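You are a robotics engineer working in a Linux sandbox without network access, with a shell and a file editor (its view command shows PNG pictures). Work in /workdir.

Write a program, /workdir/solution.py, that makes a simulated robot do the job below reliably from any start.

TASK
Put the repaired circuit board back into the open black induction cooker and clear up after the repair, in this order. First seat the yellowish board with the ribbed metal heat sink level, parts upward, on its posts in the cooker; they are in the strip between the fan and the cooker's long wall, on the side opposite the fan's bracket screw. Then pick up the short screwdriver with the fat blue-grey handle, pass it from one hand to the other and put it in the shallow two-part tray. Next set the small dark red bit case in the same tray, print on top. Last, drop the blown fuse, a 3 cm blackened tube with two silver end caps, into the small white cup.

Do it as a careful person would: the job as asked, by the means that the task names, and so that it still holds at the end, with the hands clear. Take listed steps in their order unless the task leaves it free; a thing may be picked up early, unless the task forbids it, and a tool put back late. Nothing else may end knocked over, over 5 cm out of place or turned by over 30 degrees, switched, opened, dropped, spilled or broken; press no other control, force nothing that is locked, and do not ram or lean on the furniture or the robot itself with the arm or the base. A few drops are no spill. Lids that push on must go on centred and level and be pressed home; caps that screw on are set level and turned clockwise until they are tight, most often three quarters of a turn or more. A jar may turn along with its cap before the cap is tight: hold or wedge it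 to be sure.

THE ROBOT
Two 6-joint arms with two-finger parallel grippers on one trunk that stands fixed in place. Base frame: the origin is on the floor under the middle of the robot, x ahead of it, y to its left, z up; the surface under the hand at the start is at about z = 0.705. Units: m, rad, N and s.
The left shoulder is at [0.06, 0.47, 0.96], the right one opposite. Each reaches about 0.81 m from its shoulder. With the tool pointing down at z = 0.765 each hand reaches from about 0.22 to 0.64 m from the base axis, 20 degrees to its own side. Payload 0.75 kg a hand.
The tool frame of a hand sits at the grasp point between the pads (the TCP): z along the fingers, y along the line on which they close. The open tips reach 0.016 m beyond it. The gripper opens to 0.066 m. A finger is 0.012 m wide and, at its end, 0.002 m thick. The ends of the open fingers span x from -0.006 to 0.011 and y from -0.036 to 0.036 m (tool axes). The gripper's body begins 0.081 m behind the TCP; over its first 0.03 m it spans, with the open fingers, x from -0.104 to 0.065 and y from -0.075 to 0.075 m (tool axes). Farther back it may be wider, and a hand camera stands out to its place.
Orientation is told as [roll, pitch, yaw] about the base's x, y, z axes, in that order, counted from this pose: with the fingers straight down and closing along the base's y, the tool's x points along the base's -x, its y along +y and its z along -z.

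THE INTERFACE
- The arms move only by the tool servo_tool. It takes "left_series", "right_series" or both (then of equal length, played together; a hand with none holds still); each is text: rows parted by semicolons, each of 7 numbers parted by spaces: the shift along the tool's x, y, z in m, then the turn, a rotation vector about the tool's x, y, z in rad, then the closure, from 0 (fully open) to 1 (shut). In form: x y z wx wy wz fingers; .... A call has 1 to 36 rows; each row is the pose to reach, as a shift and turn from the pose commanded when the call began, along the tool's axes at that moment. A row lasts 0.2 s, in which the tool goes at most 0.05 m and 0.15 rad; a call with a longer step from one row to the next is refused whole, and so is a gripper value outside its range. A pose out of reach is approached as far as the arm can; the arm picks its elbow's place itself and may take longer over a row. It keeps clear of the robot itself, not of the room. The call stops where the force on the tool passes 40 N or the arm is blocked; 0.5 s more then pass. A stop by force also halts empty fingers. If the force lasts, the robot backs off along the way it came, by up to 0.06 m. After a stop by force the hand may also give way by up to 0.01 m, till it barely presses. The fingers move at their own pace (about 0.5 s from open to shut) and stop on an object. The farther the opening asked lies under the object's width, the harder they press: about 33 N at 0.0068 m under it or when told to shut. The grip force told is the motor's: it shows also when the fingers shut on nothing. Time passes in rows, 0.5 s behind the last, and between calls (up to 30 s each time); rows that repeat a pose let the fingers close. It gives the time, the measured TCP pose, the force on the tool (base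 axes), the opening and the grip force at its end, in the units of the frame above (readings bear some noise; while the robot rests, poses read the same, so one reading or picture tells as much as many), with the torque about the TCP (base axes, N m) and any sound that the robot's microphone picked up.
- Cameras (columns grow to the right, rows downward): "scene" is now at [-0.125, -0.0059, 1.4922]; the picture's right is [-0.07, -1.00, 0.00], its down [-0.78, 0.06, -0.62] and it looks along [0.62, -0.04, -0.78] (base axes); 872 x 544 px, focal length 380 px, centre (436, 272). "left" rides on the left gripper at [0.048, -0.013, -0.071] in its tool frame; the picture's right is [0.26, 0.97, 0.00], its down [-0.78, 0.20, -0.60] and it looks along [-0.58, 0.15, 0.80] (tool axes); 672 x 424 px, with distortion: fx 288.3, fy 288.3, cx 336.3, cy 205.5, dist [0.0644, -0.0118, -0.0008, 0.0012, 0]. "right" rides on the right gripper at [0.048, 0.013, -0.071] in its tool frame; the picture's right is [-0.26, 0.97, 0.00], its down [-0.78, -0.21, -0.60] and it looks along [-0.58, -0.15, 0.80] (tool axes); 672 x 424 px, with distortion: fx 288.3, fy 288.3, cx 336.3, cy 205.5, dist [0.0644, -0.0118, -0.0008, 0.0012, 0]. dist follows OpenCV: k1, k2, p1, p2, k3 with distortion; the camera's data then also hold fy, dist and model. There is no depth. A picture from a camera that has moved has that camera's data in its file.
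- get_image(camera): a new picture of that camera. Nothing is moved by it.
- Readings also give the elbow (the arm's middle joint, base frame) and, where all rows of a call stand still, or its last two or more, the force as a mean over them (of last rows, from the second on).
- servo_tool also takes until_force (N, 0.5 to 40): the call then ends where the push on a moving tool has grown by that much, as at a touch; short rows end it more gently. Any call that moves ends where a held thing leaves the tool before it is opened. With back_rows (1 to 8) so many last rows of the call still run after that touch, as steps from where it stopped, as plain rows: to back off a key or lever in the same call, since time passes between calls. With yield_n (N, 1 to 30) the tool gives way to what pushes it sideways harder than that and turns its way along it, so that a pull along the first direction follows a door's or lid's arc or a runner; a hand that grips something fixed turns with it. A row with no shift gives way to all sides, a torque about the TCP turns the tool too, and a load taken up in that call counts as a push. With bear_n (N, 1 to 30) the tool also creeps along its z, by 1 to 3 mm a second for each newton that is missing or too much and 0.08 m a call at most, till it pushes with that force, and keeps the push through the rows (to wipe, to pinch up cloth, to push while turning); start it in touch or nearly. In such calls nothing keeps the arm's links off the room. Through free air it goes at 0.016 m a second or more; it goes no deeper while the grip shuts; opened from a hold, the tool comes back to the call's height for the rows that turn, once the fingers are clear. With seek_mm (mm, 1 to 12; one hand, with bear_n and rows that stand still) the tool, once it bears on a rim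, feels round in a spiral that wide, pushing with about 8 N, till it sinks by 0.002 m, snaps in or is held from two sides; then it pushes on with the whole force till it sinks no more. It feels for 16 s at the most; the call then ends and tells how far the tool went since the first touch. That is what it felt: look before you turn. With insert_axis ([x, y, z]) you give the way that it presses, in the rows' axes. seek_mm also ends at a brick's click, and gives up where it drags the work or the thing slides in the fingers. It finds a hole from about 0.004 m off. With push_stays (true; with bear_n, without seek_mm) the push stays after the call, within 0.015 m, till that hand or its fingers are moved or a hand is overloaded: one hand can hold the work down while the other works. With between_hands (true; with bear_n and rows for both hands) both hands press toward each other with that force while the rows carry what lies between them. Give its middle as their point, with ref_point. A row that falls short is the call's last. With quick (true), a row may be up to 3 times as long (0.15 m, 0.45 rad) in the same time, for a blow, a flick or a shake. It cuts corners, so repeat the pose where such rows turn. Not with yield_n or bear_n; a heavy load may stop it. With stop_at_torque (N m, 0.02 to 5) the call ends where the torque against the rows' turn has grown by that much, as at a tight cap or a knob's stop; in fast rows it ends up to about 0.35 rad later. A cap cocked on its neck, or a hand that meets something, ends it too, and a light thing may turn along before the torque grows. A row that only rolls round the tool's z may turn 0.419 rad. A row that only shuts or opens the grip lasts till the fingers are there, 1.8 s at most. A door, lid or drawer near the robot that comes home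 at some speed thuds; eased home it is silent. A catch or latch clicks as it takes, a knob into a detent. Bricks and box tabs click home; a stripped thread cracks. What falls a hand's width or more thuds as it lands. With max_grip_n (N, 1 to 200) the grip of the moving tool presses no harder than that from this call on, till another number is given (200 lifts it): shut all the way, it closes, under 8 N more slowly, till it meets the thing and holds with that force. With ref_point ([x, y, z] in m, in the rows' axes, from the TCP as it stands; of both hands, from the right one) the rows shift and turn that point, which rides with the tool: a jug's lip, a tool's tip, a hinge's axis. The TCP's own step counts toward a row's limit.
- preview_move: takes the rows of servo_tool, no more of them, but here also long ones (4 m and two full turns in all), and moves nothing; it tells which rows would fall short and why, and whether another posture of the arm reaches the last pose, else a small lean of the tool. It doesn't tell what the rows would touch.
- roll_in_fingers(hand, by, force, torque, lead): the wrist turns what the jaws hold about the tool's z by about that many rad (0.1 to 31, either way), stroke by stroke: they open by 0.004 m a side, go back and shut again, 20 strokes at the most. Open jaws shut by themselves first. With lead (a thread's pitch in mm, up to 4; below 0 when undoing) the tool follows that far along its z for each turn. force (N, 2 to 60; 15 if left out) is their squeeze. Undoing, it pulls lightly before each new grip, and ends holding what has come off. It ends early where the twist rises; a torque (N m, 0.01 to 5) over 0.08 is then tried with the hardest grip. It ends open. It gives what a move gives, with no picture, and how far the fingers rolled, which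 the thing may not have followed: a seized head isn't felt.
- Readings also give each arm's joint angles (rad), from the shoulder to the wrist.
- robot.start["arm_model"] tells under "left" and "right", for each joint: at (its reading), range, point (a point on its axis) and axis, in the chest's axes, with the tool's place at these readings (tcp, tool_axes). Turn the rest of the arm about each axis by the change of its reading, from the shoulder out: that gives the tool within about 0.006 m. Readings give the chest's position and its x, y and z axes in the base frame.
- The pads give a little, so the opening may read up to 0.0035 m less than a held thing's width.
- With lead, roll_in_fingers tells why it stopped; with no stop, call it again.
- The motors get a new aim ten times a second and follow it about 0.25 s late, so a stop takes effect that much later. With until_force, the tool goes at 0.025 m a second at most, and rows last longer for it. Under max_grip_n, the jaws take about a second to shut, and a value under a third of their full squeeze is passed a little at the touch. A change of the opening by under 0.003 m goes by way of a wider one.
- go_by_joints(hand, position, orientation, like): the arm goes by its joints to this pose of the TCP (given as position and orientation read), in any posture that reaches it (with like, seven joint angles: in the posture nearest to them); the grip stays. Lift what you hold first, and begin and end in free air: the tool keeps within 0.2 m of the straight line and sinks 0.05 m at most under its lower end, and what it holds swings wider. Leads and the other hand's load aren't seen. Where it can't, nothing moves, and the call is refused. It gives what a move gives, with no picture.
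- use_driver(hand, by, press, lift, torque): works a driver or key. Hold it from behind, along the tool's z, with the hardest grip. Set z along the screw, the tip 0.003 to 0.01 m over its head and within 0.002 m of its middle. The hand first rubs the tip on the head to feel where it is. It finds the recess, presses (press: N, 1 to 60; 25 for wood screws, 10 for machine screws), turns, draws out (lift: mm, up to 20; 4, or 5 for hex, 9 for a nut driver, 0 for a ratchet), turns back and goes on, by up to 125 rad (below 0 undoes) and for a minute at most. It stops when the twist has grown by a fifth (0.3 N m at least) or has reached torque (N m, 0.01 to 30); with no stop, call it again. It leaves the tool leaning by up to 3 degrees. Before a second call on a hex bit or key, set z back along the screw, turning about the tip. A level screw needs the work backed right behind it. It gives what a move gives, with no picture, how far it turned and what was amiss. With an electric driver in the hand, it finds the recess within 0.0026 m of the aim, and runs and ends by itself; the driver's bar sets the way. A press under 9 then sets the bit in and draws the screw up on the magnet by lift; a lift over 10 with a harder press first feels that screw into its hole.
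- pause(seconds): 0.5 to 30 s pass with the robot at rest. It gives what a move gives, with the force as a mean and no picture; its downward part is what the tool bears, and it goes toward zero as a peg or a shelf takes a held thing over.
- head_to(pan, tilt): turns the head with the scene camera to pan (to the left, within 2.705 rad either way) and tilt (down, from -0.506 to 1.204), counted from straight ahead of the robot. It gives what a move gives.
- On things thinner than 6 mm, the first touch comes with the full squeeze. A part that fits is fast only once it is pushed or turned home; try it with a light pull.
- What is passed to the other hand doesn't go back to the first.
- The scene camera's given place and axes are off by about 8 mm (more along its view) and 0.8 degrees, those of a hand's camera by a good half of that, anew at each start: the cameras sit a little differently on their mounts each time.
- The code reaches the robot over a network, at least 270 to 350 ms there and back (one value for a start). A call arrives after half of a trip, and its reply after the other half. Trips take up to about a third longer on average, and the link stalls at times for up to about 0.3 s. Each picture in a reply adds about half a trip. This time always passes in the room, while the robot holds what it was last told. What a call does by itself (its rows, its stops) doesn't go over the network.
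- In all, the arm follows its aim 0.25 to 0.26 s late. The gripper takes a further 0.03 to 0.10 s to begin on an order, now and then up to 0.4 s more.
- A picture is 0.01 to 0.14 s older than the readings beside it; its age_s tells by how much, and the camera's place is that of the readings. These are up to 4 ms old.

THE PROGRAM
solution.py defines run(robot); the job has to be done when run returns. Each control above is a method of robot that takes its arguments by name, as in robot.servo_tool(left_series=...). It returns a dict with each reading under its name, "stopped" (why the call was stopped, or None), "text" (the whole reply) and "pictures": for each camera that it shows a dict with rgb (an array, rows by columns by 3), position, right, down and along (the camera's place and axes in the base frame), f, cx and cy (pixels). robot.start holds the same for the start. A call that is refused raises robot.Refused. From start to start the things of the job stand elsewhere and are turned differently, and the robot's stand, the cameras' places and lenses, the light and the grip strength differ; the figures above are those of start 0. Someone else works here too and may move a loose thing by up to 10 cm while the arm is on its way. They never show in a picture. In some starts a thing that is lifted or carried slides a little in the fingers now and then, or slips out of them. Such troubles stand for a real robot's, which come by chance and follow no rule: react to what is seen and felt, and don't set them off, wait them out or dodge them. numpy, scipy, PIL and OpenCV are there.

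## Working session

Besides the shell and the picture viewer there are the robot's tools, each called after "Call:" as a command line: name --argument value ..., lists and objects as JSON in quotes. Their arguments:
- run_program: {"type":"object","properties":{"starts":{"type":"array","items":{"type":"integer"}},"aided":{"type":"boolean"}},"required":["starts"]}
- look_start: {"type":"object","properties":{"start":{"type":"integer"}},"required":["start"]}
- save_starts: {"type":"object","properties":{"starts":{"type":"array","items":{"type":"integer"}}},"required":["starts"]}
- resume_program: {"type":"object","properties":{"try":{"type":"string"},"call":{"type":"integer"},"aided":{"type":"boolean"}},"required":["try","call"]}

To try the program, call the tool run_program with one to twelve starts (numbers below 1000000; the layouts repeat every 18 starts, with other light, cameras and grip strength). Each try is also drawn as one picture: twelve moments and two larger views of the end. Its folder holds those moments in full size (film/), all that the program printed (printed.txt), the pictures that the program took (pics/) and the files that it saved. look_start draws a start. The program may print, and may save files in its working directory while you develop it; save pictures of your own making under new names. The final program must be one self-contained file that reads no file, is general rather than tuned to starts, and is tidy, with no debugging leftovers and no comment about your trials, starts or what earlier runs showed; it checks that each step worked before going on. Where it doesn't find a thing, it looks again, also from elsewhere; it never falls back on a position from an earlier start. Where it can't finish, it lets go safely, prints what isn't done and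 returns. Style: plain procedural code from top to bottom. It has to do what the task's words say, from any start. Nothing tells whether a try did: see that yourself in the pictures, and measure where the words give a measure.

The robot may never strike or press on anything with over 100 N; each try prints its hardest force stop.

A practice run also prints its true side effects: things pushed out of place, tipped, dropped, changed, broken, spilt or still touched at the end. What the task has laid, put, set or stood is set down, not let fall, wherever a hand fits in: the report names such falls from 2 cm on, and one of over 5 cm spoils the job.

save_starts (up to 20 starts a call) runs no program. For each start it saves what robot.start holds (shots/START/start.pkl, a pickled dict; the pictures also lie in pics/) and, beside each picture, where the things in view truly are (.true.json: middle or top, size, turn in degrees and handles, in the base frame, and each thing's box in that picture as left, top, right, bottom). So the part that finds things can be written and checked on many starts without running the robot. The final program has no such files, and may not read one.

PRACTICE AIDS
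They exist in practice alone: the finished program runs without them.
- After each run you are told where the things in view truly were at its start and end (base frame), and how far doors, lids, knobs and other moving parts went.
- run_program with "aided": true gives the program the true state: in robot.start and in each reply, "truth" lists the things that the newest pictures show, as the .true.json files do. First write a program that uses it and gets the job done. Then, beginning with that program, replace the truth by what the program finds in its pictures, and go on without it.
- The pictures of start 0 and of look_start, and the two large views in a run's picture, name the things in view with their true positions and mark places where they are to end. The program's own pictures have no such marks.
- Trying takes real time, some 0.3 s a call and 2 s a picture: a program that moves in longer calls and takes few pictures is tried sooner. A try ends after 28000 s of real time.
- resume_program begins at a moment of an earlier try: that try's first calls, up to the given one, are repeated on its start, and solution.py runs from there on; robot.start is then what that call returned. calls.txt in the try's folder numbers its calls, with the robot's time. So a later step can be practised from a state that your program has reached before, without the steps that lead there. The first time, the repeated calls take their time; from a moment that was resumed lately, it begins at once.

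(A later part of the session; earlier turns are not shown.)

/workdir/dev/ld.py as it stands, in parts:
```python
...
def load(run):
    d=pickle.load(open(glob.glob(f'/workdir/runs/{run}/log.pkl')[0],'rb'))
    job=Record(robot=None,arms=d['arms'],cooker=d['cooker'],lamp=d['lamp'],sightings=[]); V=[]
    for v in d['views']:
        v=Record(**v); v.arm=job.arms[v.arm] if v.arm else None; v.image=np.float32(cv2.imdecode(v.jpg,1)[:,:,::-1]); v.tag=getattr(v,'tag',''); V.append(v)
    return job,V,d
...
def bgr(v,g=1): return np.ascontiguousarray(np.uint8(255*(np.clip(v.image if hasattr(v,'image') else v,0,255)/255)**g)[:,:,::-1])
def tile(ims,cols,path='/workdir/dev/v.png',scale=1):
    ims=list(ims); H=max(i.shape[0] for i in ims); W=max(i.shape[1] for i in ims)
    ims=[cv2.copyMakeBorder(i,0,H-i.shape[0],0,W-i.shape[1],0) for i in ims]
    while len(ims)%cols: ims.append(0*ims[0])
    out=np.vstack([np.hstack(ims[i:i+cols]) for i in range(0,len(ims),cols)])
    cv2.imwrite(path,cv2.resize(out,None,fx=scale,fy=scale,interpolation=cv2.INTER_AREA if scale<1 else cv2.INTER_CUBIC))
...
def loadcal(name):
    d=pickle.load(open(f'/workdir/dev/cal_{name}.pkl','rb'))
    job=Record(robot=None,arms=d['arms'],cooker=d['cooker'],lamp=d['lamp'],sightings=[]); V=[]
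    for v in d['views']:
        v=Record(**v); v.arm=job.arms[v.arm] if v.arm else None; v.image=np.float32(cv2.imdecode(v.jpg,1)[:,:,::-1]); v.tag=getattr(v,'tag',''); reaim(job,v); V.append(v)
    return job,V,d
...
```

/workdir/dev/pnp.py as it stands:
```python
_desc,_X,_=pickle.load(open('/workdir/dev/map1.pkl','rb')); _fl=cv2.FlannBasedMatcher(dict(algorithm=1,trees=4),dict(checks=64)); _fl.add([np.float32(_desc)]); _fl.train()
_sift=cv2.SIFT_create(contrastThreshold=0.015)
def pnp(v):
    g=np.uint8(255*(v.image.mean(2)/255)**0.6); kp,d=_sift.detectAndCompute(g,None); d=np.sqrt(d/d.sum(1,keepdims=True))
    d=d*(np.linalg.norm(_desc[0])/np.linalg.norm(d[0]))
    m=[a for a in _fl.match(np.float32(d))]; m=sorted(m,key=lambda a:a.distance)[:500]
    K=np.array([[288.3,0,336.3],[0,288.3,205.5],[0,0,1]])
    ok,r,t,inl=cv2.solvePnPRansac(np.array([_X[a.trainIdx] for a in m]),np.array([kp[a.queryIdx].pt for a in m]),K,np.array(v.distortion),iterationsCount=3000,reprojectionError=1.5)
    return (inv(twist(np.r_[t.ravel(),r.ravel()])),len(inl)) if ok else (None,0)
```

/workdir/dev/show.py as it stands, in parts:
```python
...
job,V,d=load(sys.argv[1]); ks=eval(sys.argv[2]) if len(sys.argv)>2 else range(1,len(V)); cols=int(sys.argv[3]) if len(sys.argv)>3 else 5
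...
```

```bash
cd /workdir; cat src/b_poses.py src/c_calib.py; cat dev/hook.py dev/exp1.py dev/mk.sh dev/ld.py
```

```text
# ---------------------------------------------------------------- choosing poses

# Balls (x, y, z, radius in the tool's axes) that cover the hand behind its fingers.
HAND_BALLS = np.array([[-85, 0, -108, 32], [0, 55, -100, 28], [0, -55, -100, 28], [45, 0, -88, 24],
                       [0, 0, -145, 48], [0, 0, -200, 45]]) / 1000
SHADE_RADIUS, SHADE_BOTTOM = 0.095, 0.975
CLEAR_SIGHT = np.array([-0.40, 0, 0.92])


def hand_axes(yaw, forward=0.0, sideways=0.0):
    """Fingers down, turned by yaw, then leaning ahead and to the robot's right."""
    return turn(x=-sideways, y=-forward) @ turn(z=yaw) @ DOWN


def feasible(job, arm, pose, lowest=0.75):
    """Whether the arm can take this pose with its hand clear of bench and lamp."""
    q = joints_for(arm, pose)
    if (q < JOINT_LOW).any() or (q > JOINT_HIGH).any():
        return False
    balls, radii = carry(pose, HAND_BALLS[:, :3]), HAND_BALLS[:, 3]
    if (balls[:, 2] - radii < lowest).any():
        return False
    if job.lamp is None:
        return True
    beside = np.maximum(norm(balls[:, :2] - job.lamp[:2], axis=1) - SHADE_RADIUS, 0)
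    below = np.maximum(SHADE_BOTTOM - balls[:, 2], 0)
    return (np.hypot(beside, below) > radii + 0.012).all()


def look_pose(arm, target, axes, distance):
    """The pose with these axes from which the camera sees the target past the fingers."""
    return placed(axes, target - carry(axes, arm.mount[:3, 3] + distance * CLEAR_SIGHT))


def drawn_in(arm, pose):
    """The pose, moved toward the shoulder where it is too far."""
    wrist = pose[:3, 3] - HAND * pose[:3, 2] - arm.shoulder
    excess = max(norm(wrist) - 0.56, 0)
    return shift(*(-excess * wrist[:2] / norm(wrist[:2])), 0) @ pose


def look_at(job, arm, target, yaw, distance=0.2):
    """Take a picture of a point, from as near to this yaw and to upright as the arm can."""
    choices = product(np.arange(-8, 9) * 0.3, np.arange(-1, 6) * 0.15, np.arange(-4, 5) * 0.15)
    for swing, forward, sideways in sorted(choices, key=lambda c: 0.1 * c[0]**2 + c[1]**2 + c[2]**2):
        pose = look_pose(arm, target, hand_axes(yaw + swing, forward, sideways), distance)
        if pose[2, 3] > 0.795 and feasible(job, arm, raised(pose, 0.01), lowest=0.82):
            move(job, arm, pose, within=0.015, straight=False)
            return take_view(job, arm)
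    raise Trouble(f"the {arm.name} hand cannot look there")


# Calibration looks of the left hand (mirrored for the right one):
# x and y of the point on the cooker, then yaw, lean ahead and lean sideways.
SURVEY = [(-0.1, 0.1, -1.5, 0.1, -0.1), (0.05, -0.1, -2.2, 0.4, -0.5), (-0.1, -0.05, -1.5, 0.3, 0.3),
          (-0.05, 0.15, -0.7, 0.1, 0.4), (-0.05, 0.1, -0.1, 0.5, -0.1), (0.05, -0.05, 0.5, 0.0, 0.5),
          (-0.05, -0.05, 0.8, -0.2, 0.6)]


def survey_poses(job, arm):
    for x, y, yaw, forward, sideways in SURVEY:
        axes = hand_axes(yaw * arm.side, forward, sideways * arm.side)
        pose = drawn_in(arm, look_pose(arm, job.cooker[:3, 3] + [x, y * arm.side, 0], axes, 0.26))
        if feasible(job, arm, pose, lowest=0.82):
            yield pose


def clear_the_view(job):
    """Draw both hands back from the bench and turn the head to it."""
    for arm in job.arms.values():
        here = where(arm)
        move(job, arm, placed(here, np.array([0.27, here[1, 3], here[2, 3]])), within=0.03)
        park(job, arm)
    take_reading(job, job.robot.head_to(pan=0.0, tilt=0.95))


# ---------------------------------------------------------------- calibration

# The cooker's frame lies in the middle of its screw bosses, level with their tops.
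# Its y runs along the long walls, away from the fan; the board's posts are toward +x.
BOSS_HEIGHT = 0.739
# Bright round marks in the cooker: seven bosses and the fan's label.
MARKS = np.array([[120.8, 168.8, 0], [121.8, 21.3, 0], [121.4, -170.1, 0], [-121.4, -166.7, 0],
                  [-123.7, 10.6, 0], [-120.8, 168.0, 0], [-7.1, 164.7, 0], [-24.2, -66.7, -1.9]]) / 1000
# How each looks: its radius, then its brightness in quarters of that from the middle out.
MARK_LOOKS = [(0.0064, [0, 1, 0.85, 0.55, 0])] * 7 + [(0.013, [0.9, 0.9, 1, 1, 0])]
COOKER_ERROR = np.array([0.012, 0.012, 0.025])


def unpack(job, state):
    """The cooker's pose and both arms' errors, from unknowns counted in their likely sizes."""
    x, y, yaw = state[:3] * COOKER_ERROR
    errors = dict(zip(SIDES, state[3:].reshape(2, -1) * ARM_ERROR))
    return job.rough_cooker @ twist([x, y, 0, 0, 0, yaw]), errors


def mark_pixels(job, state, view, marks):
    cooker, errors = unpack(job, state)
    eye = eye_pose(view.arm, view.q, errors[view.arm.name])
    return to_pixels(view, carry(inv(eye) @ cooker, MARKS[marks])).ravel()


def round_spots(view, centre, radius, shades, reach):
    """Pixels near a point that show a level round mark, each with how well it fits."""
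    cell = radius / 8
    grid = plane_grid(shift(*centre), reach + 11 * cell, cell)
    patch = sample(np.sqrt(view.image.mean(2)), project(view, grid))
    quarters = norm(plane_grid(np.eye(4), 10 * cell, cell), axis=2) / radius * 4
    blur = 0.9 * norm(view.pose[:3, 3] - centre) / view.focal[0] / cell
    pattern = cv2.GaussianBlur(np.float32(np.interp(quarters - 0.5, range(5), shades)), (0, 0), blur)
    fit = cv2.matchTemplate(patch, pattern, cv2.TM_CCOEFF_NORMED)
    peaks = (fit == cv2.dilate(fit, np.ones((11, 11)))) & (fit > 0.65)
    spots = []
    for row, column in np.argwhere(peaks[1:-1, 1:-1]) + 1:
        lines = fit[row, column - 1:column + 2], fit[row - 1:row + 2, column]
        offset = [(a - c) / (2 * min(a - 2 * b + c, -1e-6)) for a, b, c in lines]
        spot = grid[row + 10, column + 10] + np.r_[offset, 0] * cell
        sight = view.pose[:3, 3] - spot
        if sight[2] > 0.45 * norm(sight) and visible(view, plane_grid(shift(*spot), radius, radius)).all():
            spots.append((project(view, spot), fit[row, column]))
    return spots


def match_marks(job, view):
    """The likeliest pairing of the cooker's marks with spots in the picture."""
    marks = np.arange(len(MARKS))
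    expected = mark_pixels(job, job.state, view, marks)
    slopes = np.transpose([mark_pixels(job, job.state + 0.01 * unit, view, marks) - expected
                           for unit in np.eye(len(job.state))]) / 0.01
    spread = slopes @ job.doubt @ slopes.T
    spread += np.diag(0.8 + 0.003 * np.diag(spread))
    guesses = [(0.0, [], expected, spread)]
    for mark, centre in zip(marks, carry(job.cooker, MARKS)):
        rows = slice(2 * mark, 2 * mark + 2)
        stray = 3.5 * np.sqrt(np.trace(spread[rows, rows]))
        if norm(expected[rows] - view.centre) > 400 + min(stray, 100):
            continue
        reach = min(stray * norm(centre - view.pose[:3, 3]) / view.focal[0], 0.12)
        spots = round_spots(view, centre, *MARK_LOOKS[mark], reach)
        for score, pairs, mean, cov in list(guesses):
            weight = inv(cov[rows, rows])
            gain = cov[:, rows] @ weight
            for pixel, fit in spots:
                miss = pixel - mean[rows]
                merit = 7 + 14 * (fit - 0.8) + (np.log(np.linalg.det(weight)) - miss @ weight @ miss) / 2
                if miss @ weight @ miss < 16:
                    guesses.append((score + merit, pairs + [(mark, pixel)], mean + gain @ miss,
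                                    cov - gain @ cov[rows]))
        guesses = sorted(guesses, key=lambda guess: -guess[0])[:300]
    return guesses[0][:2]


def calibrate(job, view, least_score=6):
    """Refit the cooker's pose and the arms' errors with the marks that this view shows."""
    aim_view(view)
    score, pairs = match_marks(job, view)
    if score < least_score:
        return 0
    job.sightings[id(view)] = (view, [mark for mark, _ in pairs], np.ravel([pixel for _, pixel in pairs]))

    def misfit(state):
        misses = np.concatenate([mark_pixels(job, state, seen, marks) - pixels
                                 for seen, marks, pixels in job.sightings.values()]) / 0.4
        return np.r_[misses / (1 + (misses / 3)**2)**0.25, state]

    fit = least_squares(misfit, job.state, method="lm", xtol=1e-4, ftol=1e-5)
    job.state, job.doubt = fit.x, inv(fit.jac.T @ fit.jac)
    job.cooker, errors = unpack(job, job.state)
    for hand, arm in job.arms.items():
        arm.error = errors[hand]
    aim_view(view)
    return len(pairs)


def begin_calibration(job, cooker):
    job.cooker = job.rough_cooker = cooker
    job.state = np.zeros(len(COOKER_ERROR) + 2 * len(ARM_ERROR))
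    job.doubt = np.eye(len(job.state))
    job.sightings = {}
    for arm in job.arms.values():
        arm.error = 0 * ARM_ERROR


# ======================= dev hooks
import pickle as _pk, time as _time
DEV = Record(views=[], moves=[], truth={}, job=None, notes=[], calls=0)
def _truth(r):
    for t in (r.get('truth') or []): DEV.truth[t['name']] = t
_take_view, _follow, _set_up = take_view, follow, set_up
def set_up(robot):
    DEV.job = _set_up(robot); _truth(robot.start)
    get = robot.get_image
    def get_image(**k):
        r = get(**k); _truth(r); DEV.now = {t['name']: t for t in (r.get('truth') or [])}; return r
    try: robot.get_image = get_image
    except Exception as e: print('no hook', e)
    return DEV.job
def take_view(job, arm=None):
    v = _take_view(job, arm); v.n = len(DEV.views); v.truth = dict(getattr(DEV, 'now', {}))
    v.state = {h: (a.q.copy(), a.opening) for h, a in job.arms.items()}
    v.jpg = cv2.imencode('.jpg', np.uint8(v.image)[:, :, ::-1], [cv2.IMWRITE_JPEG_QUALITY, 98, cv2.IMWRITE_JPEG_SAMPLING_FACTOR, cv2.IMWRITE_JPEG_SAMPLING_FACTOR_444])[1]
    DEV.views.append(v); return v
def follow(job, arm, path, **o):
    q = arm.q.copy(); s = _follow(job, arm, path, **o)
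    DEV.moves.append((arm.name, len(path), q, path[-1], arm.q.copy(), joint_angles(arm, arm.command), arm.sag.copy(), s, len(DEV.views)))
    if s: print('stop:', s[:110])
    return s
def keep():
    vs = [{k: (x.name if k == 'arm' and x else x) for k, x in vars(v).items() if k not in ('image', 'hands')} for v in DEV.views]
    j = DEV.job
    _pk.dump(dict(views=vs, moves=DEV.moves, truth=DEV.truth, arms=j.arms, cooker=j.cooker, lamp=j.lamp, notes=DEV.notes), open('log.pkl', 'wb'))
def run(robot):
    job = set_up(robot); clear_the_view(job); take_view(job); T = DEV.truth
    C = lambda n: np.array(T[n]['centre'])
    job.cooker = shift(*(C('induction cooker base')[:2] + [0.0046, 0]), 0.739) @ turn(z=np.radians(2)); job.lamp = C('induction cooker base') + [0.207, -0.316, 0.3]
    for h in ('right', 'left'):
        arm = job.arms[h]
        for p in survey_poses(job, arm):
            move(job, arm, p, within=0.02, straight=False); take_view(job, arm).tag = 'survey'
        names = ['cooker circuit board', 'dark red bit case', 'sorting tray'] if h == 'right' else ['cooker circuit board', 'stubby screwdriver', 'blackened fuse', 'parts washing cup']
        for n in names:
            if n not in T: print('no', n); continue
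            for yaw in (0.1, -1.3 * arm.side):
                try: look_at(job, arm, C(n) + [0, 0, 0.005], yaw, 0.2 if 'tray' not in n else 0.23).tag = n
                except Trouble as e: print(n, e)
        move(job, arm, shift(0.3, 0.15 * arm.side, 0.87) @ DOWN, within=0.03, straight=False); park(job, arm)
    keep()
#!/bin/bash
cd /workdir; cat src/[a-y]_*.py dev/hook.py $1 > solution.py; python -c "import ast;ast.parse(open('/workdir/solution.py').read())"
import glob,pickle,sys,os,time
exec(''.join(open(f).read() for f in sorted(glob.glob('/workdir/src/[a-y]_*.py'))))
np.set_printoptions(precision=2,suppress=True,linewidth=200)
def load(run):
    d=pickle.load(open(glob.glob(f'/workdir/runs/{run}/log.pkl')[0],'rb'))
    job=Record(robot=None,arms=d['arms'],cooker=d['cooker'],lamp=d['lamp'],sightings=[]); V=[]
    for v in d['views']:
        v=Record(**v); v.arm=job.arms[v.arm] if v.arm else None; v.image=np.float32(cv2.imdecode(v.jpg,1)[:,:,::-1]); v.tag=getattr(v,'tag',''); V.append(v)
    return job,V,d
def reaim(job,v):
    v.hands=[(job.arms[h],q,o) for h,(q,o) in v.state.items()]
    aim_view(v)
def bgr(v,g=1): return np.ascontiguousarray(np.uint8(255*(np.clip(v.image if hasattr(v,'image') else v,0,255)/255)**g)[:,:,::-1])
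def tile(ims,cols,path='/workdir/dev/v.png',scale=1):
    ims=list(ims); H=max(i.shape[0] for i in ims); W=max(i.shape[1] for i in ims)
    ims=[cv2.copyMakeBorder(i,0,H-i.shape[0],0,W-i.shape[1],0) for i in ims]
    while len(ims)%cols: ims.append(0*ims[0])
    out=np.vstack([np.hstack(ims[i:i+cols]) for i in range(0,len(ims),cols)])
    cv2.imwrite(path,cv2.resize(out,None,fx=scale,fy=scale,interpolation=cv2.INTER_AREA if scale<1 else cv2.INTER_CUBIC))
def label(im,t): cv2.putText(im,str(t),(3,16),0,0.55,(0,255,255),2); return im
def loadcal(name):
    d=pickle.load(open(f'/workdir/dev/cal_{name}.pkl','rb'))
    job=Record(robot=None,arms=d['arms'],cooker=d['cooker'],lamp=d['lamp'],sightings=[]); V=[]
    for v in d['views']:
        v=Record(**v); v.arm=job.arms[v.arm] if v.arm else None; v.image=np.float32(cv2.imdecode(v.jpg,1)[:,:,::-1]); v.tag=getattr(v,'tag',''); reaim(job,v); V.append(v)
    return job,V,d
def rect(v,pose,hx,hy,cell,g=0.7,grid=0.01):
    xs=np.arange(-hx,hx,cell); ys=np.arange(hy,-hy,-cell); x,y=np.meshgrid(xs,ys)
    im=bgr(cv2.remap(v.image,np.float32(project(v,carry(pose,np.dstack([x,y,0*x])))),None,cv2.INTER_CUBIC),g)
    if grid:
        for a in np.arange(-20,21)*grid:
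            if abs(a)<hx: cv2.putText(im,'%d'%round(a*1e3),(int((a+hx)/cell)-8,im.shape[0]-3),0,0.35,(0,255,255))
            for b in np.arange(-20,21)*grid:
                if abs(a)<hx and abs(b)<hy: cv2.drawMarker(im,(int(round((a+hx)/cell)),int(round((hy-b)/cell))),(0,255,0),cv2.MARKER_CROSS,3)
    return im
def tpose(job,d,n,dz=0):
    t=d['truth'][n]; return job.cooker@inv(d['true'])@shift(*t['centre'])@turn(z=np.radians(t['yaw']))@shift(0,0,dz)
```

View /workdir/start0/pics/000_scene.png

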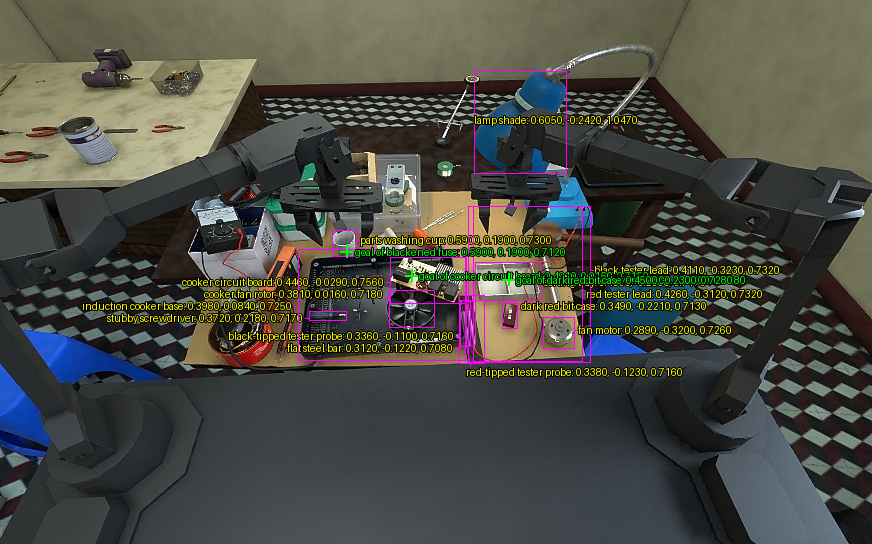

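```bash
cd /workdir; cat dev/c1.py dev/show.py; cat dev/a4.py; ls runs runs/*; ls shots/0 shots/0/pics; python -c "
import json;d=json.load(open('shots/0/pics/000_scene.true.json'));print(type(d));[print(t) for t in (d if isinstance(d,list) else d.items())]" | cut -c1-330
```

```text
exec(open('/workdir/dev/ld.py').read()); exec(open('/workdir/dev/pnp.py').read())
def works(arm,ck):
    s=arm.side; o=ck[:3,3]-[0.4026,0.084,0.739]
    ws=[shift(*(o+[0.468,-0.013,0.745]))@turn(y=-0.45)@DOWN,shift(*(o+[0.42,-0.04,0.77]))@turn(z=-0.45)@turn(y=-0.4)@DOWN,shift(0.35,0,0.85)@turn(x=-s*1.1)@DOWN]
    return ws+([shift(*(o+[0.375,0.17,0.72]))@turn(z=-1.57)@DOWN,shift(*(o+[0.57,0.19,0.76]))@turn(y=-0.55)@DOWN] if s>0 else [shift(*(o+[0.46,-0.21,0.72]))@turn(y=-0.3)@DOWN,shift(*(o+[0.35,-0.2,0.72]))@turn(z=1)@DOWN])
for run in sys.argv[1:]:
    job,V,d=load(run); true=job.cooker; t=time.time()
    begin_calibration(job,true@twist([0.012,-0.01,0,0,0,0.02])); ns=[]
    for v in V: reaim(job,v)
    for h in ('right','left'):
        Vs=[v for v in V[1:] if v.arm.name==h and v.tag=='survey']
        for ls in (14,6): ns.append(''.join(str(calibrate(job,v,ls)) for v in Vs))
    print(run,'%.0fs'%(time.time()-t),*ns)
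    A=np.concatenate([np.abs(mark_pixels(job,job.state,s,m)-p) for s,m,p in job.sightings.values()]); print('  rms %.2f max %.2f'%(np.sqrt(np.mean(A**2)),A.max()),'cooker',step_to(true,job.cooker)*1e3)
    f=f'/workdir/dev/pnp_{run[4:]}.pkl'
    if not os.path.exists(f): pickle.dump([pnp(v) if v.arm else (None,0) for v in V],open(f,'wb'))
    G=pickle.load(open(f,'rb'))
    for h,arm in job.arms.items():
        D=[(v.q,job.cooker@g[0]) for v,g in zip(V,G) if v.arm is arm and g[1]>40]
        r=least_squares(lambda x:np.r_[np.ravel([step_to(eye_pose(arm,q,x*ARM_ERROR),P)/[4e-4,4e-4,4e-4,.0015,.0015,.0015] for q,P in D]),x],np.zeros(15),loss='soft_l1'); e=r.x*ARM_ERROR
        print('  ',h[0],len(D),'%.2f'%np.sqrt(np.mean(r.fun[:-15]**2)),*[np.round((true_pose(arm,joints_for(arm,w),e)@shift(0,0,0.016)-w@shift(0,0,0.016))[:3,3]*1e3,1) for w in works(arm,job.cooker)])
    for v in V[1:]:
        if v.tag!='survey': calibrate(job,v)
    d.update(arms=job.arms,cooker=job.cooker,true=true,sight=[(s.n,m,p) for s,m,p in job.sightings.values()]); pickle.dump(d,open(f'/workdir/dev/cal_{run[4:]}.pkl','wb'))
exec(open('/workdir/dev/ld.py').read())
job,V,d=load(sys.argv[1]); ks=eval(sys.argv[2]) if len(sys.argv)>2 else range(1,len(V)); cols=int(sys.argv[3]) if len(sys.argv)>3 else 5
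tile([label(cv2.resize(bgr(V[k],0.8),(672,424),interpolation=cv2.INTER_AREA),k) for k in ks],cols,scale=min(1,2.4/cols))
exec(open('/workdir/dev/tools.py').read())
from scipy.optimize import least_squares
from scipy.ndimage import map_coordinates
I=pickle.load(open('/workdir/dev/I1.pkl','rb'))
A=Rz(np.radians(2)); O=np.array([0.398,0.084,0.739])+A@[0.0046,-0.0003,0]
c=(np.array([0.446,-0.029,0.743])-O)@A; B=Rz(np.radians(-118))
def fmask(h):
    m=np.ones((424,672),np.uint8)
    cv2.fillPoly(m,[np.array([[0,120],[260,105],[265,150],[120,424],[0,424]] if h=='left' else [[672,105],[425,105],[425,150],[580,424],[672,424]])],0)
    cv2.fillPoly(m,[np.array([[410,170],[440,150],[672,270],[672,424],[460,424]] if h=='left' else [[265,170],[240,155],[0,280],[0,424],[215,424]])],0)
    m[:4]=0;m[-4:]=0;m[:,:4]=0;m[:,-4:]=0
    return m
# top rectangles u0,u1,v0,v1,z (mm)
names=['pcb','sink','mid','end','mkp']
x0=np.array([[-85,85,-41,41,4],[11,84,-3,41,27],[15,42,-40,-8,26],[58,84,-40,-8,26],[-80,-43,-33,-11,21]],float)
def pts(r):
    t=np.linspace(0.12,0.88,12); u=r[0]+t*(r[1]-r[0]); v=r[2]+t*(r[3]-r[2]); o=np.ones(12)
    P=np.r_[np.c_[u,o*r[2]],np.c_[u,o*r[3]],np.c_[o*r[0],v],np.c_[o*r[1],v]]
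    T=np.r_[np.tile([1,0,0],(24,1)),np.tile([0,1,0],(24,1))]
    return np.c_[P,np.full(48,r[4])],T
def hidden(P,eye,r):
    lo=np.array([r[0],r[2],0])+0.5; hi=np.array([r[1],r[3],r[4]])-0.5
    d=eye-P; t0=(lo-P)/d; t1=(hi-P)/d
    return np.maximum(np.minimum(t0,t1).max(1),0)<np.maximum(t0,t1).min(1)
V=[a for a in I if a['cnt']>100 and not a['moved'] and a['P'][0][2]<0.22]
x=np.r_[x0.ravel(),0,0,0]
def W(P,x): return c+(P/1000)@(B@Rot.from_rotvec(x[-3:]).as_matrix()).T
for reach in (4,3,2,2,1.5,1.5):
    obs=[]; X=x[:-3].reshape(-1,5); P=np.concatenate([pts(r)[0] for r in X]); T=np.concatenate([pts(r)[1] for r in X])
    for a in V:
        eye=(a['P'][0]-c)@B*1000; ok=np.ones(len(P),bool)
        for r in X: ok&=~hidden(P,eye,r+[-1,1,-1,1,0] if 0 else r)
        ok[:48]&=P[:48,0]<8
        ok[48:72]=False
        uv=proj(a['P'],W(P,x)); t=proj(a['P'],W(P+T,x))-uv; n=np.c_[t[:,1],-t[:,0]]/(np.linalg.norm(t,axis=1)[:,None]+1e-9)
        ui=np.clip(uv,0,[671,423]).astype(int); ok&=fmask(a['h'])[ui[:,1],ui[:,0]]>0
        if ok.sum()<10: continue
        s=np.arange(-6,6.01,0.25); q=(uv[ok,None]+n[ok,None]*s[:,None]).astype(np.float32)
        pr=cv2.remap(a['rgb'].astype(np.float32),q[...,0],q[...,1],cv2.INTER_CUBIC)
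        g=np.linalg.norm(pr[:,4:]-pr[:,:-4],axis=2); sc=s[2:-2]; j=np.argmax(g*np.exp(-0.5*(sc/reach)**2)*(g>=np.roll(g,1,1))*(g>=np.roll(g,-1,1)),1)
        good=g[np.arange(len(j)),j]>5
        obs.append((a,np.nonzero(ok)[0][good],(uv[ok]+n[ok]*sc[j,None])[good],n[ok][good]))
    def res(x):
        P=W(np.concatenate([pts(r)[0] for r in x[:-3].reshape(-1,5)]),x)
        return np.r_[np.concatenate([((proj(a['P'],P[k])-m)*n).sum(1) for a,k,m,n in obs]),0.01*(x[:-3]-x0.ravel())]
    s=least_squares(res,x,loss='cauchy',f_scale=0.4); x=s.x
    print(len(s.fun),np.median(abs(s.fun)))
for n,r in zip(names,x[:-3].reshape(-1,5)): print(n,np.round(r,1))
print(np.degrees(x[-3:]))
ims=[]
for k in (142,8,28,29,11,7):
    a=I[k]; im=cv2.resize(np.ascontiguousarray(a['rgb'][:,:,::-1]),None,fx=2,fy=2,interpolation=cv2.INTER_CUBIC)
    P=np.concatenate([pts(r)[0] for r in x[:-3].reshape(-1,5)]); uv=proj(a['P'],W(P,x))*2+0.5
    for p in uv: cv2.circle(im,(int(round(p[0])),int(round(p[1]))),1,(0,0,255),-1)
    m=np.clip(proj(a['P'],c)*2,[350,250],[994,598]).astype(int); ims.append(im[m[1]-250:m[1]+250,m[0]-350:m[0]+350])
tile(ims,2)
runs:
002_start0
003_start2
004_start2
005_start1
005_start13
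005_start14
006_start0
007_start0
007_start8
008_start29
008_start35
008_start4
008_start49
008_start6
008_start8

runs/002_start0:
a0.pkl
b0.pkl
b1.pkl
b2.pkl
b3.pkl
b4.pkl
b5.pkl
b6.pkl
b7.pkl
calls.txt
film
film.png
printed.txt
solution.py

runs/003_start2:
calls.txt
film.png
log.pkl
printed.txt
solution.py

runs/004_start2:
calls.txt
film.png
log.pkl
printed.txt
solution.py

runs/005_start1:
calls.txt
film.png
printed.txt
solution.py

runs/005_start13:
calls.txt
film.png
printed.txt
solution.py

runs/005_start14:
calls.txt
film.png
printed.txt
solution.py

runs/006_start0:
calls.txt
film.png
log.pkl
printed.txt
solution.py

runs/007_start0:
calls.txt
film
film.png
log.pkl
pics
printed.txt
solution.py

runs/007_start8:
calls.txt
film
film.png
pics
printed.txt
solution.py

runs/008_start29:
calls.txt
film
film.png
log.pkl
pics
printed.txt
solution.py

runs/008_start35:
calls.txt
film
film.png
pics
printed.txt
solution.py

runs/008_start4:
calls.txt
film
film.png
log.pkl
pics
printed.txt
solution.py

runs/008_start49:
calls.txt
film
film.png
log.pkl
pics
printed.txt
solution.py

runs/008_start6:
calls.txt
film
film.png
pics
printed.txt
solution.py

runs/008_start8:
calls.txt
film
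film.png
log.pkl
pics
printed.txt
solution.py
shots/0:
pics
start.pkl

shots/0/pics:
000_left.json
000_left.png
000_left.true.json
000_right.json
000_right.png
000_right.true.json
000_scene.json
000_scene.png
000_scene.true.json
<class 'dict'>
('time_s', 0.0)
('things', [{'name': 'cooker circuit board', 'centre': [0.446, -0.029, 0.756], 'size': [0.17, 0.082, 0.027], 'yaw': -116.0, 'tilt': 0, 'foot_top_z': [0.743, 0.77], 'box': [390, 257, 466, 303]}, {'name': "cooker's board posts", 'top': [0.491, 0.015, 0.715], 'size': [0.176, 0.088], 'yaw': -88.0}, {'name': 'stubby screwdriver', 'ce
```

```bash
cd /workdir; python dev/show.py 007_start0 "[8,9,10,11,12,13,23,24,25,26,27,28]" 3; python -c "
import json;d=json.load(open('shots/0/pics/000_scene.true.json'))
for t in d['things']: print({k:v for k,v in t.items() if k!='box'})"
```

```text
{'name': 'cooker circuit board', 'centre': [0.446, -0.029, 0.756], 'size': [0.17, 0.082, 0.027], 'yaw': -116.0, 'tilt': 0, 'foot_top_z': [0.743, 0.77]}
{'name': "cooker's board posts", 'top': [0.491, 0.015, 0.715], 'size': [0.176, 0.088], 'yaw': -88.0}
{'name': 'stubby screwdriver', 'centre': [0.372, 0.218, 0.717], 'size': [0.088, 0.02, 0.02], 'yaw': -90.0, 'tilt': 3, 'foot_top_z': [0.705, 0.73]}
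{'name': 'sorting tray', 'centre': [0.45, -0.23, 0.716], 'size': [0.15, 0.1, 0.022], 'yaw': -90.0, 'tilt': 0, 'foot_top_z': [0.705, 0.727]}
{'name': 'dark red bit case', 'centre': [0.349, -0.221, 0.713], 'size': [0.06, 0.03, 0.016], 'yaw': -18.0, 'tilt': 0, 'foot_top_z': [0.705, 0.721]}
{'name': 'blackened fuse', 'centre': [0.38, 0.139, 0.716], 'size': [0.032, 0.006, 0.006], 'yaw': -90.0, 'tilt': 17, 'foot_top_z': [0.708, 0.723]}
{'name': 'parts washing cup', 'centre': [0.59, 0.19, 0.73], 'size': [0.06, 0.058, 0.05], 'yaw': -90.0, 'tilt': 0, 'foot_top_z': [0.705, 0.755]}
{'name': 'lamp shade', 'centre': [0.605, -0.242, 1.047], 'handles': [[0.516, -0.227, 1.001]], 'moves': 'turns', 'axis': [1.0, 0.0, 0.0], 'pivot': [0.605, -0.277, 1.155], 'now': -0.0, 'shut_open': [-25.0, 25.0]}
{'name': 'red-tipped tester probe', 'centre': [0.338, -0.123, 0.716], 'size': [0.126, 0.011, 0.011], 'yaw': 3.0, 'tilt': 1, 'foot_top_z': [0.709, 0.723]}
{'name': 'black-tipped tester probe', 'centre': [0.336, -0.11, 0.716], 'size': [0.126, 0.011, 0.011], 'yaw': 3.0, 'tilt': 1, 'foot_top_z': [0.709, 0.723]}
{'name': 'flat steel bar', 'centre': [0.312, -0.122, 0.708], 'size': [0.205, 0.036, 0.006], 'yaw': -178.0, 'tilt': 0, 'foot_top_z': [0.705, 0.711]}
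{'name': 'red tester lead', 'centre': [0.426, -0.312, 0.732], 'corners': [[0.67, -0.472, 0.751], [0.267, -0.125, 0.714], [0.235, -0.186, 0.707], [0.67, -0.472, 0.751]], 'top_z': 0.773}
{'name': 'black tester lead', 'centre': [0.411, -0.323, 0.732], 'corners': [[0.67, -0.492, 0.751], [0.266, -0.112, 0.714], [0.225, -0.192, 0.709], [0.655, -0.493, 0.768]], 'top_z': 0.773}
{'name': 'fan motor', 'centre': [0.289, -0.32, 0.726], 'size': [0.061, 0.061, 0.043], 'yaw': -70.0, 'tilt': 0, 'foot_top_z': [0.705, 0.748]}
{'name': 'induction cooker base', 'centre': [0.398, 0.084, 0.725], 'size': [0.368, 0.283, 0.04], 'yaw': -88.0, 'tilt': 0, 'foot_top_z': [0.705, 0.745]}
{'name': 'cooker fan rotor', 'centre': [0.381, 0.016, 0.718], 'moves': 'turns', 'axis': [0.0, 0.0, 1.0], 'pivot': [0.381, 0.016, 0.717], 'now': -0.0, 'shut_open': [0.0, 360.0]}
```

View /workdir/dev/v.png

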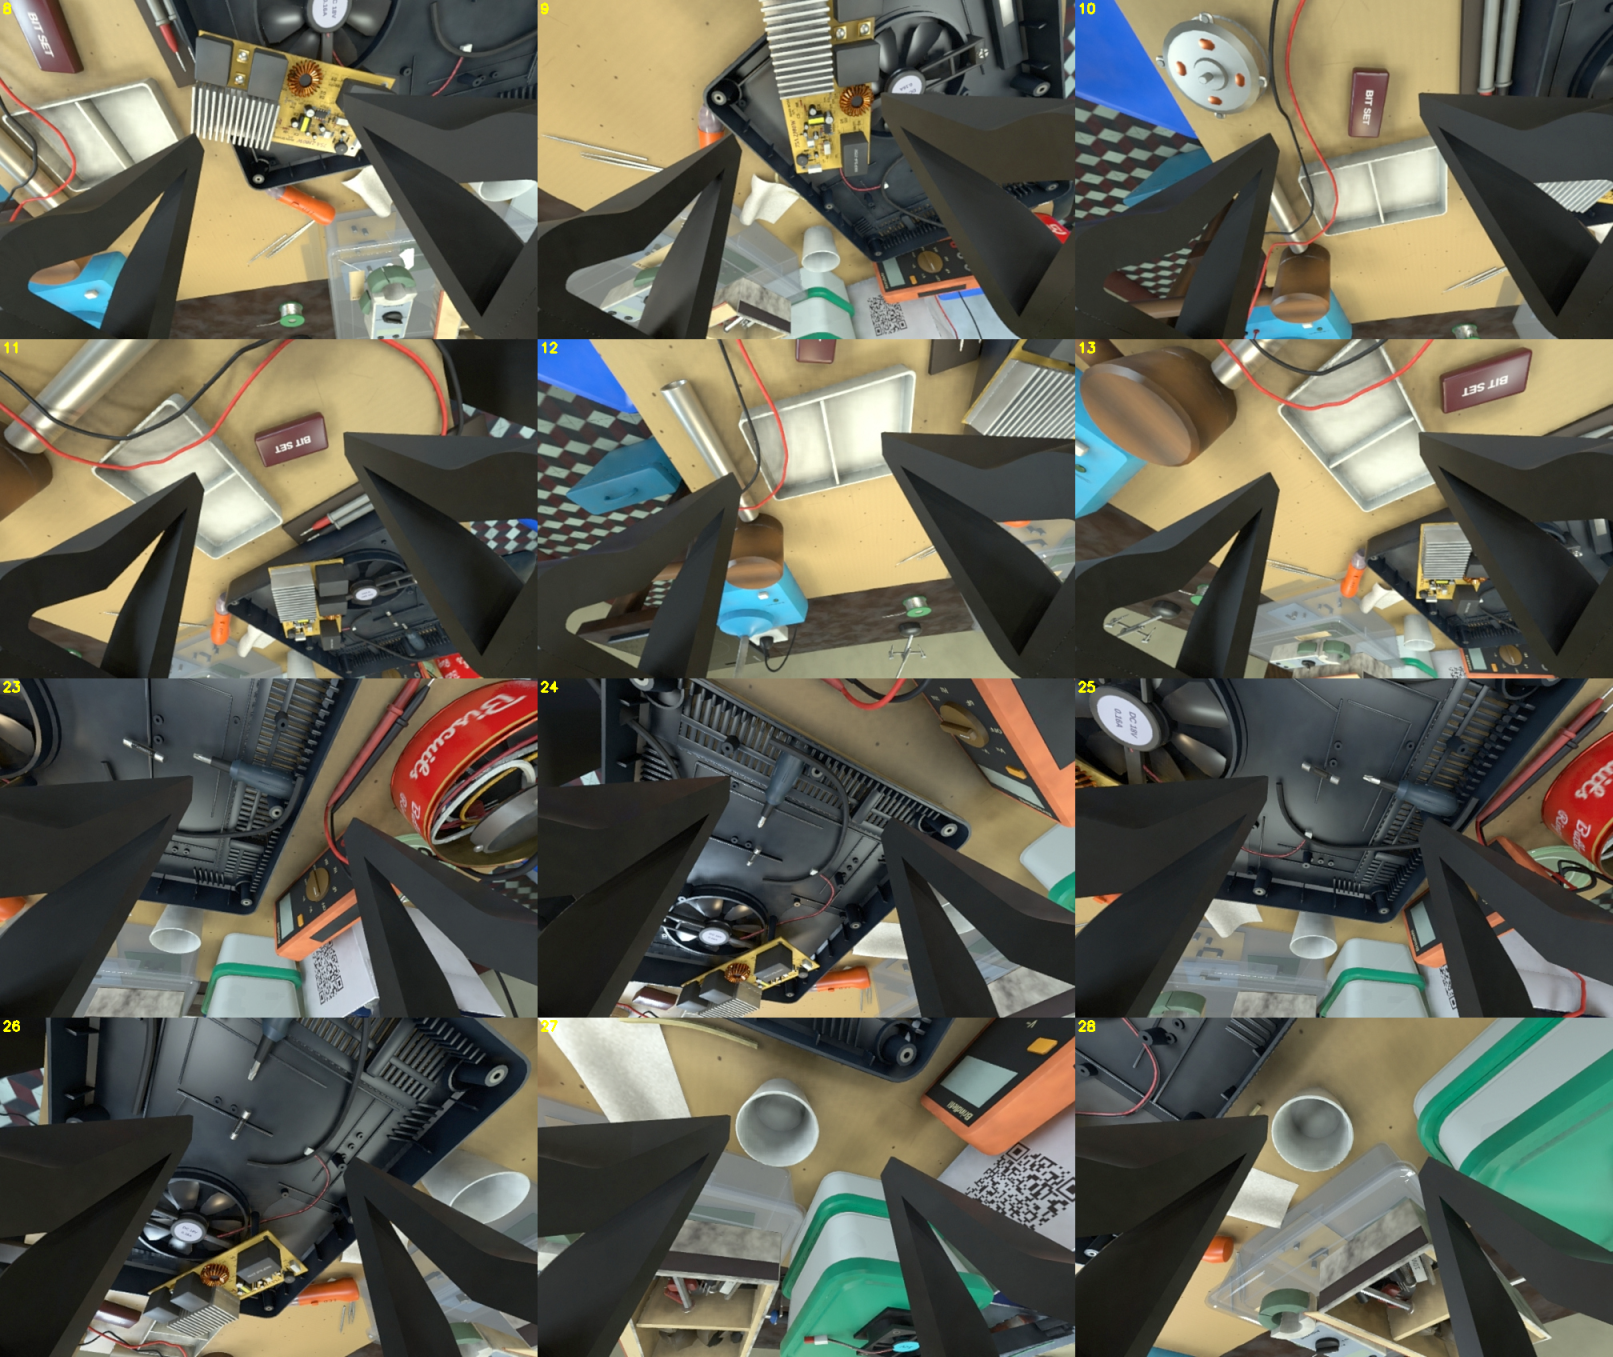

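```bash
cd /workdir; python -c "
import json,glob,numpy as np
for s in range(18):
    T={}
    for f in glob.glob(f'shots/{s}/pics/*.true.json'):
        for t in json.load(open(f))['things']: T[t['name']]=t
    c=np.array(T['induction cooker base']['centre'])*[1,1,0]
    o='%2d ck %.3f %.3f %d|'%(s,c[0],c[1],T['induction cooker base']['yaw'])
    for n,k in (('cooker circuit board','b'),('stubby screwdriver','s'),('blackened fuse','f'),('parts washing cup','cup'),('sorting tray','t'),('dark red bit case','c')):
        if n in T: p=(np.array(T[n]['centre'])-c)*1e3; o+=' %s %4d %4d %4d|'%(k,p[0],p[1],T[n]['yaw'])
        else: o+=' %s -|'%k
    print(o)
"; cat runs/008_start4/calls.txt | tail -3
```

```text
 0 ck 0.398 0.084 -88| b   47 -113 -116| s  -26  134  -90| f  -18   55  -90| cup  191  106  -90| t   51 -314  -90| c  -49 -305  -18|
 1 ck 0.398 0.134 -88| b   47 -113 -116| s  -27  134  -90| f  -18   54  -90| cup  194   88    4| t  110 -301   93| c  -19 -337  -87|
64 118.3 s get_image
65 122.3 s servo_tool
66 125.2 s servo_toolTraceback (most recent call last):
  File "<string>", line 7, in <module>
    c=np.array(T['induction cooker base']['centre'])*[1,1,0]
               ~^^^^^^^^^^^^^^^^^^^^^^^^^
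KeyError: 'induction cooker base'
```

```bash
cd /workdir; python -c "
import json,glob,numpy as np
for s in range(18):
    T={}
    for f in glob.glob(f'shots/{s}/pics/*.true.json'):
        for t in json.load(open(f))['things']: T[t['name']]=t
    c=(np.array(T['cooker circuit board']['centre'])-[0.048,-0.113,0])*[1,1,0]
    o='%2d ck %.3f %.3f|'%(s,c[0],c[1])
    for n,k in (('induction cooker base','k'),('cooker circuit board','b'),('stubby screwdriver','s'),('blackened fuse','f'),('parts washing cup','cup'),('sorting tray','t'),('dark red bit case','c')):
        if n in T: p=(np.array(T[n]['centre'])-c)*1e3; o+=' %s %4.0f %4.0f %4d|'%(k,p[0],p[1],T[n]['yaw'])
        else: o+=' %s        -      |'%k
    print(o)
"
```

```text
 0 ck 0.398 0.084| k    0    0  -88| b   48 -113 -116| s  -26  134  -90| f  -18   55  -90| cup  192  106  -90| t   52 -314  -90| c  -49 -305  -18|
 1 ck 0.398 0.134| k    0    0  -88| b   48 -113 -116| s  -27  134  -90| f  -18   55  -90| cup  195   88    4| t  111 -301   93| c  -19 -337  -87|
 2 ck 0.448 0.084| k        -      | b   48 -113 -116| s  -26  134  -90| f  -18   55  -90| cup  192  106  -90| t   71 -318    1| c -119 -249    8|
 3 ck 0.448 0.084| k    0    0  -88| b   48 -113 -116| s  -26  134  -90| f  -18   55  -90| cup  192  106  -90| t   54 -302   21| c  -93 -270 -129|
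 4 ck 0.448 0.084| k    0    0  -88| b   48 -113 -116| s  -26  134  -90| f  -18   55  -90| cup  192  106  -90| t  158 -279   -3| c    4 -337   25|
 5 ck 0.448 0.134| k    0    0  -88| b   48 -113 -116| s  -26  134  -90| f  -18   55  -90| cup  192  106  -90| t  100 -296 -100| c  -10 -263  -41|
 6 ck 0.498 0.034| k        -      | b   48 -113 -116| s  -26  134  -90| f  -18   55  -90| cup  192  106  -90| t   52 -314  -90| c  -66 -269   64|
 7 ck 0.448 0.034| k    0    0  -88| b   48 -113 -116| s  -26  134  -90| f  -18   55  -90| cup  192  106  -90| t   90 -289  -83| c -117 -307   53|
 8 ck 0.498 0.134| k   -0   -1  -88| b   48 -113 -116| s  -26  134  -90| f  -18   55  -90| cup  192  106  -90| t   75 -278   88| c  -70 -267   18|
 9 ck 0.448 0.034| k    0    0  -88| b   48 -113 -116| s  -26  134  -90| f  -18   55  -90| cup  192   95  -93| t   30 -323 -180| c  -93 -250  176|
10 ck 0.398 0.134| k    0    0  -88| b   48 -113 -116| s  -26  134  -90| f  -18   55  -90| cup  192  106  -90| t   52 -314  -90| c  -42 -301   86|
11 ck 0.448 0.034| k        -      | b   48 -113 -116| s  -26  134  -90| f  -18   55  -90| cup  194   87  172| t   65 -321   -6| c -101 -281   56|
12 ck 0.448 0.084| k    0    0  -88| b   48 -113 -116| s  -26  134  -90| f  -18   55  -90| cup  192  106  -90| t  103 -293   -2| c  -54 -302 -138|
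13 ck 0.398 0.134| k    0    0  -88| b   48 -113 -116| s  -27  134  -90| f  -18   55  -90| cup  192  106  -90| t   61 -311   -1| c -116 -296   91|
14 ck 0.398 0.084| k    0    0  -88| b   48 -113 -116| s  -27  134  -90| f  -18   55  -90| cup  193   76   85| t   82 -289   87| c  -80 -284  -21|
15 ck 0.398 0.134| k    0    0  -88| b   48 -113 -116| s  -26  134  -90| f  -18   55  -90| cup  192  106  -90| t   49 -309 -178| c -107 -255  -21|
16 ck 0.448 0.034| k    0    0  -88| b   48 -113 -116| s  -27  134  -90| f  -18   55  -90| cup  192  106  -90| t   34 -317  169| c -104 -270  -26|
17 ck 0.448 0.134| k    0    0  -88| b   48 -113 -116| s  -27  134  -90| f  -18   55  -90| cup  192  106  -90| t  113 -296 -102| c   10 -266 -101|
```

```bash
cd /workdir; cat > dev/t10.py <<'EOF'
exec(open('/workdir/dev/ld.py').read())
ims=[]
for nm in ('start0','start8','start4','start29','start49'):
    job,V,d=loadcal(nm); ims.append(bgr(V[0])[30:400,150:720])
tile(ims,3)
EOF
python dev/t10.py
```

```text
(no output)
```

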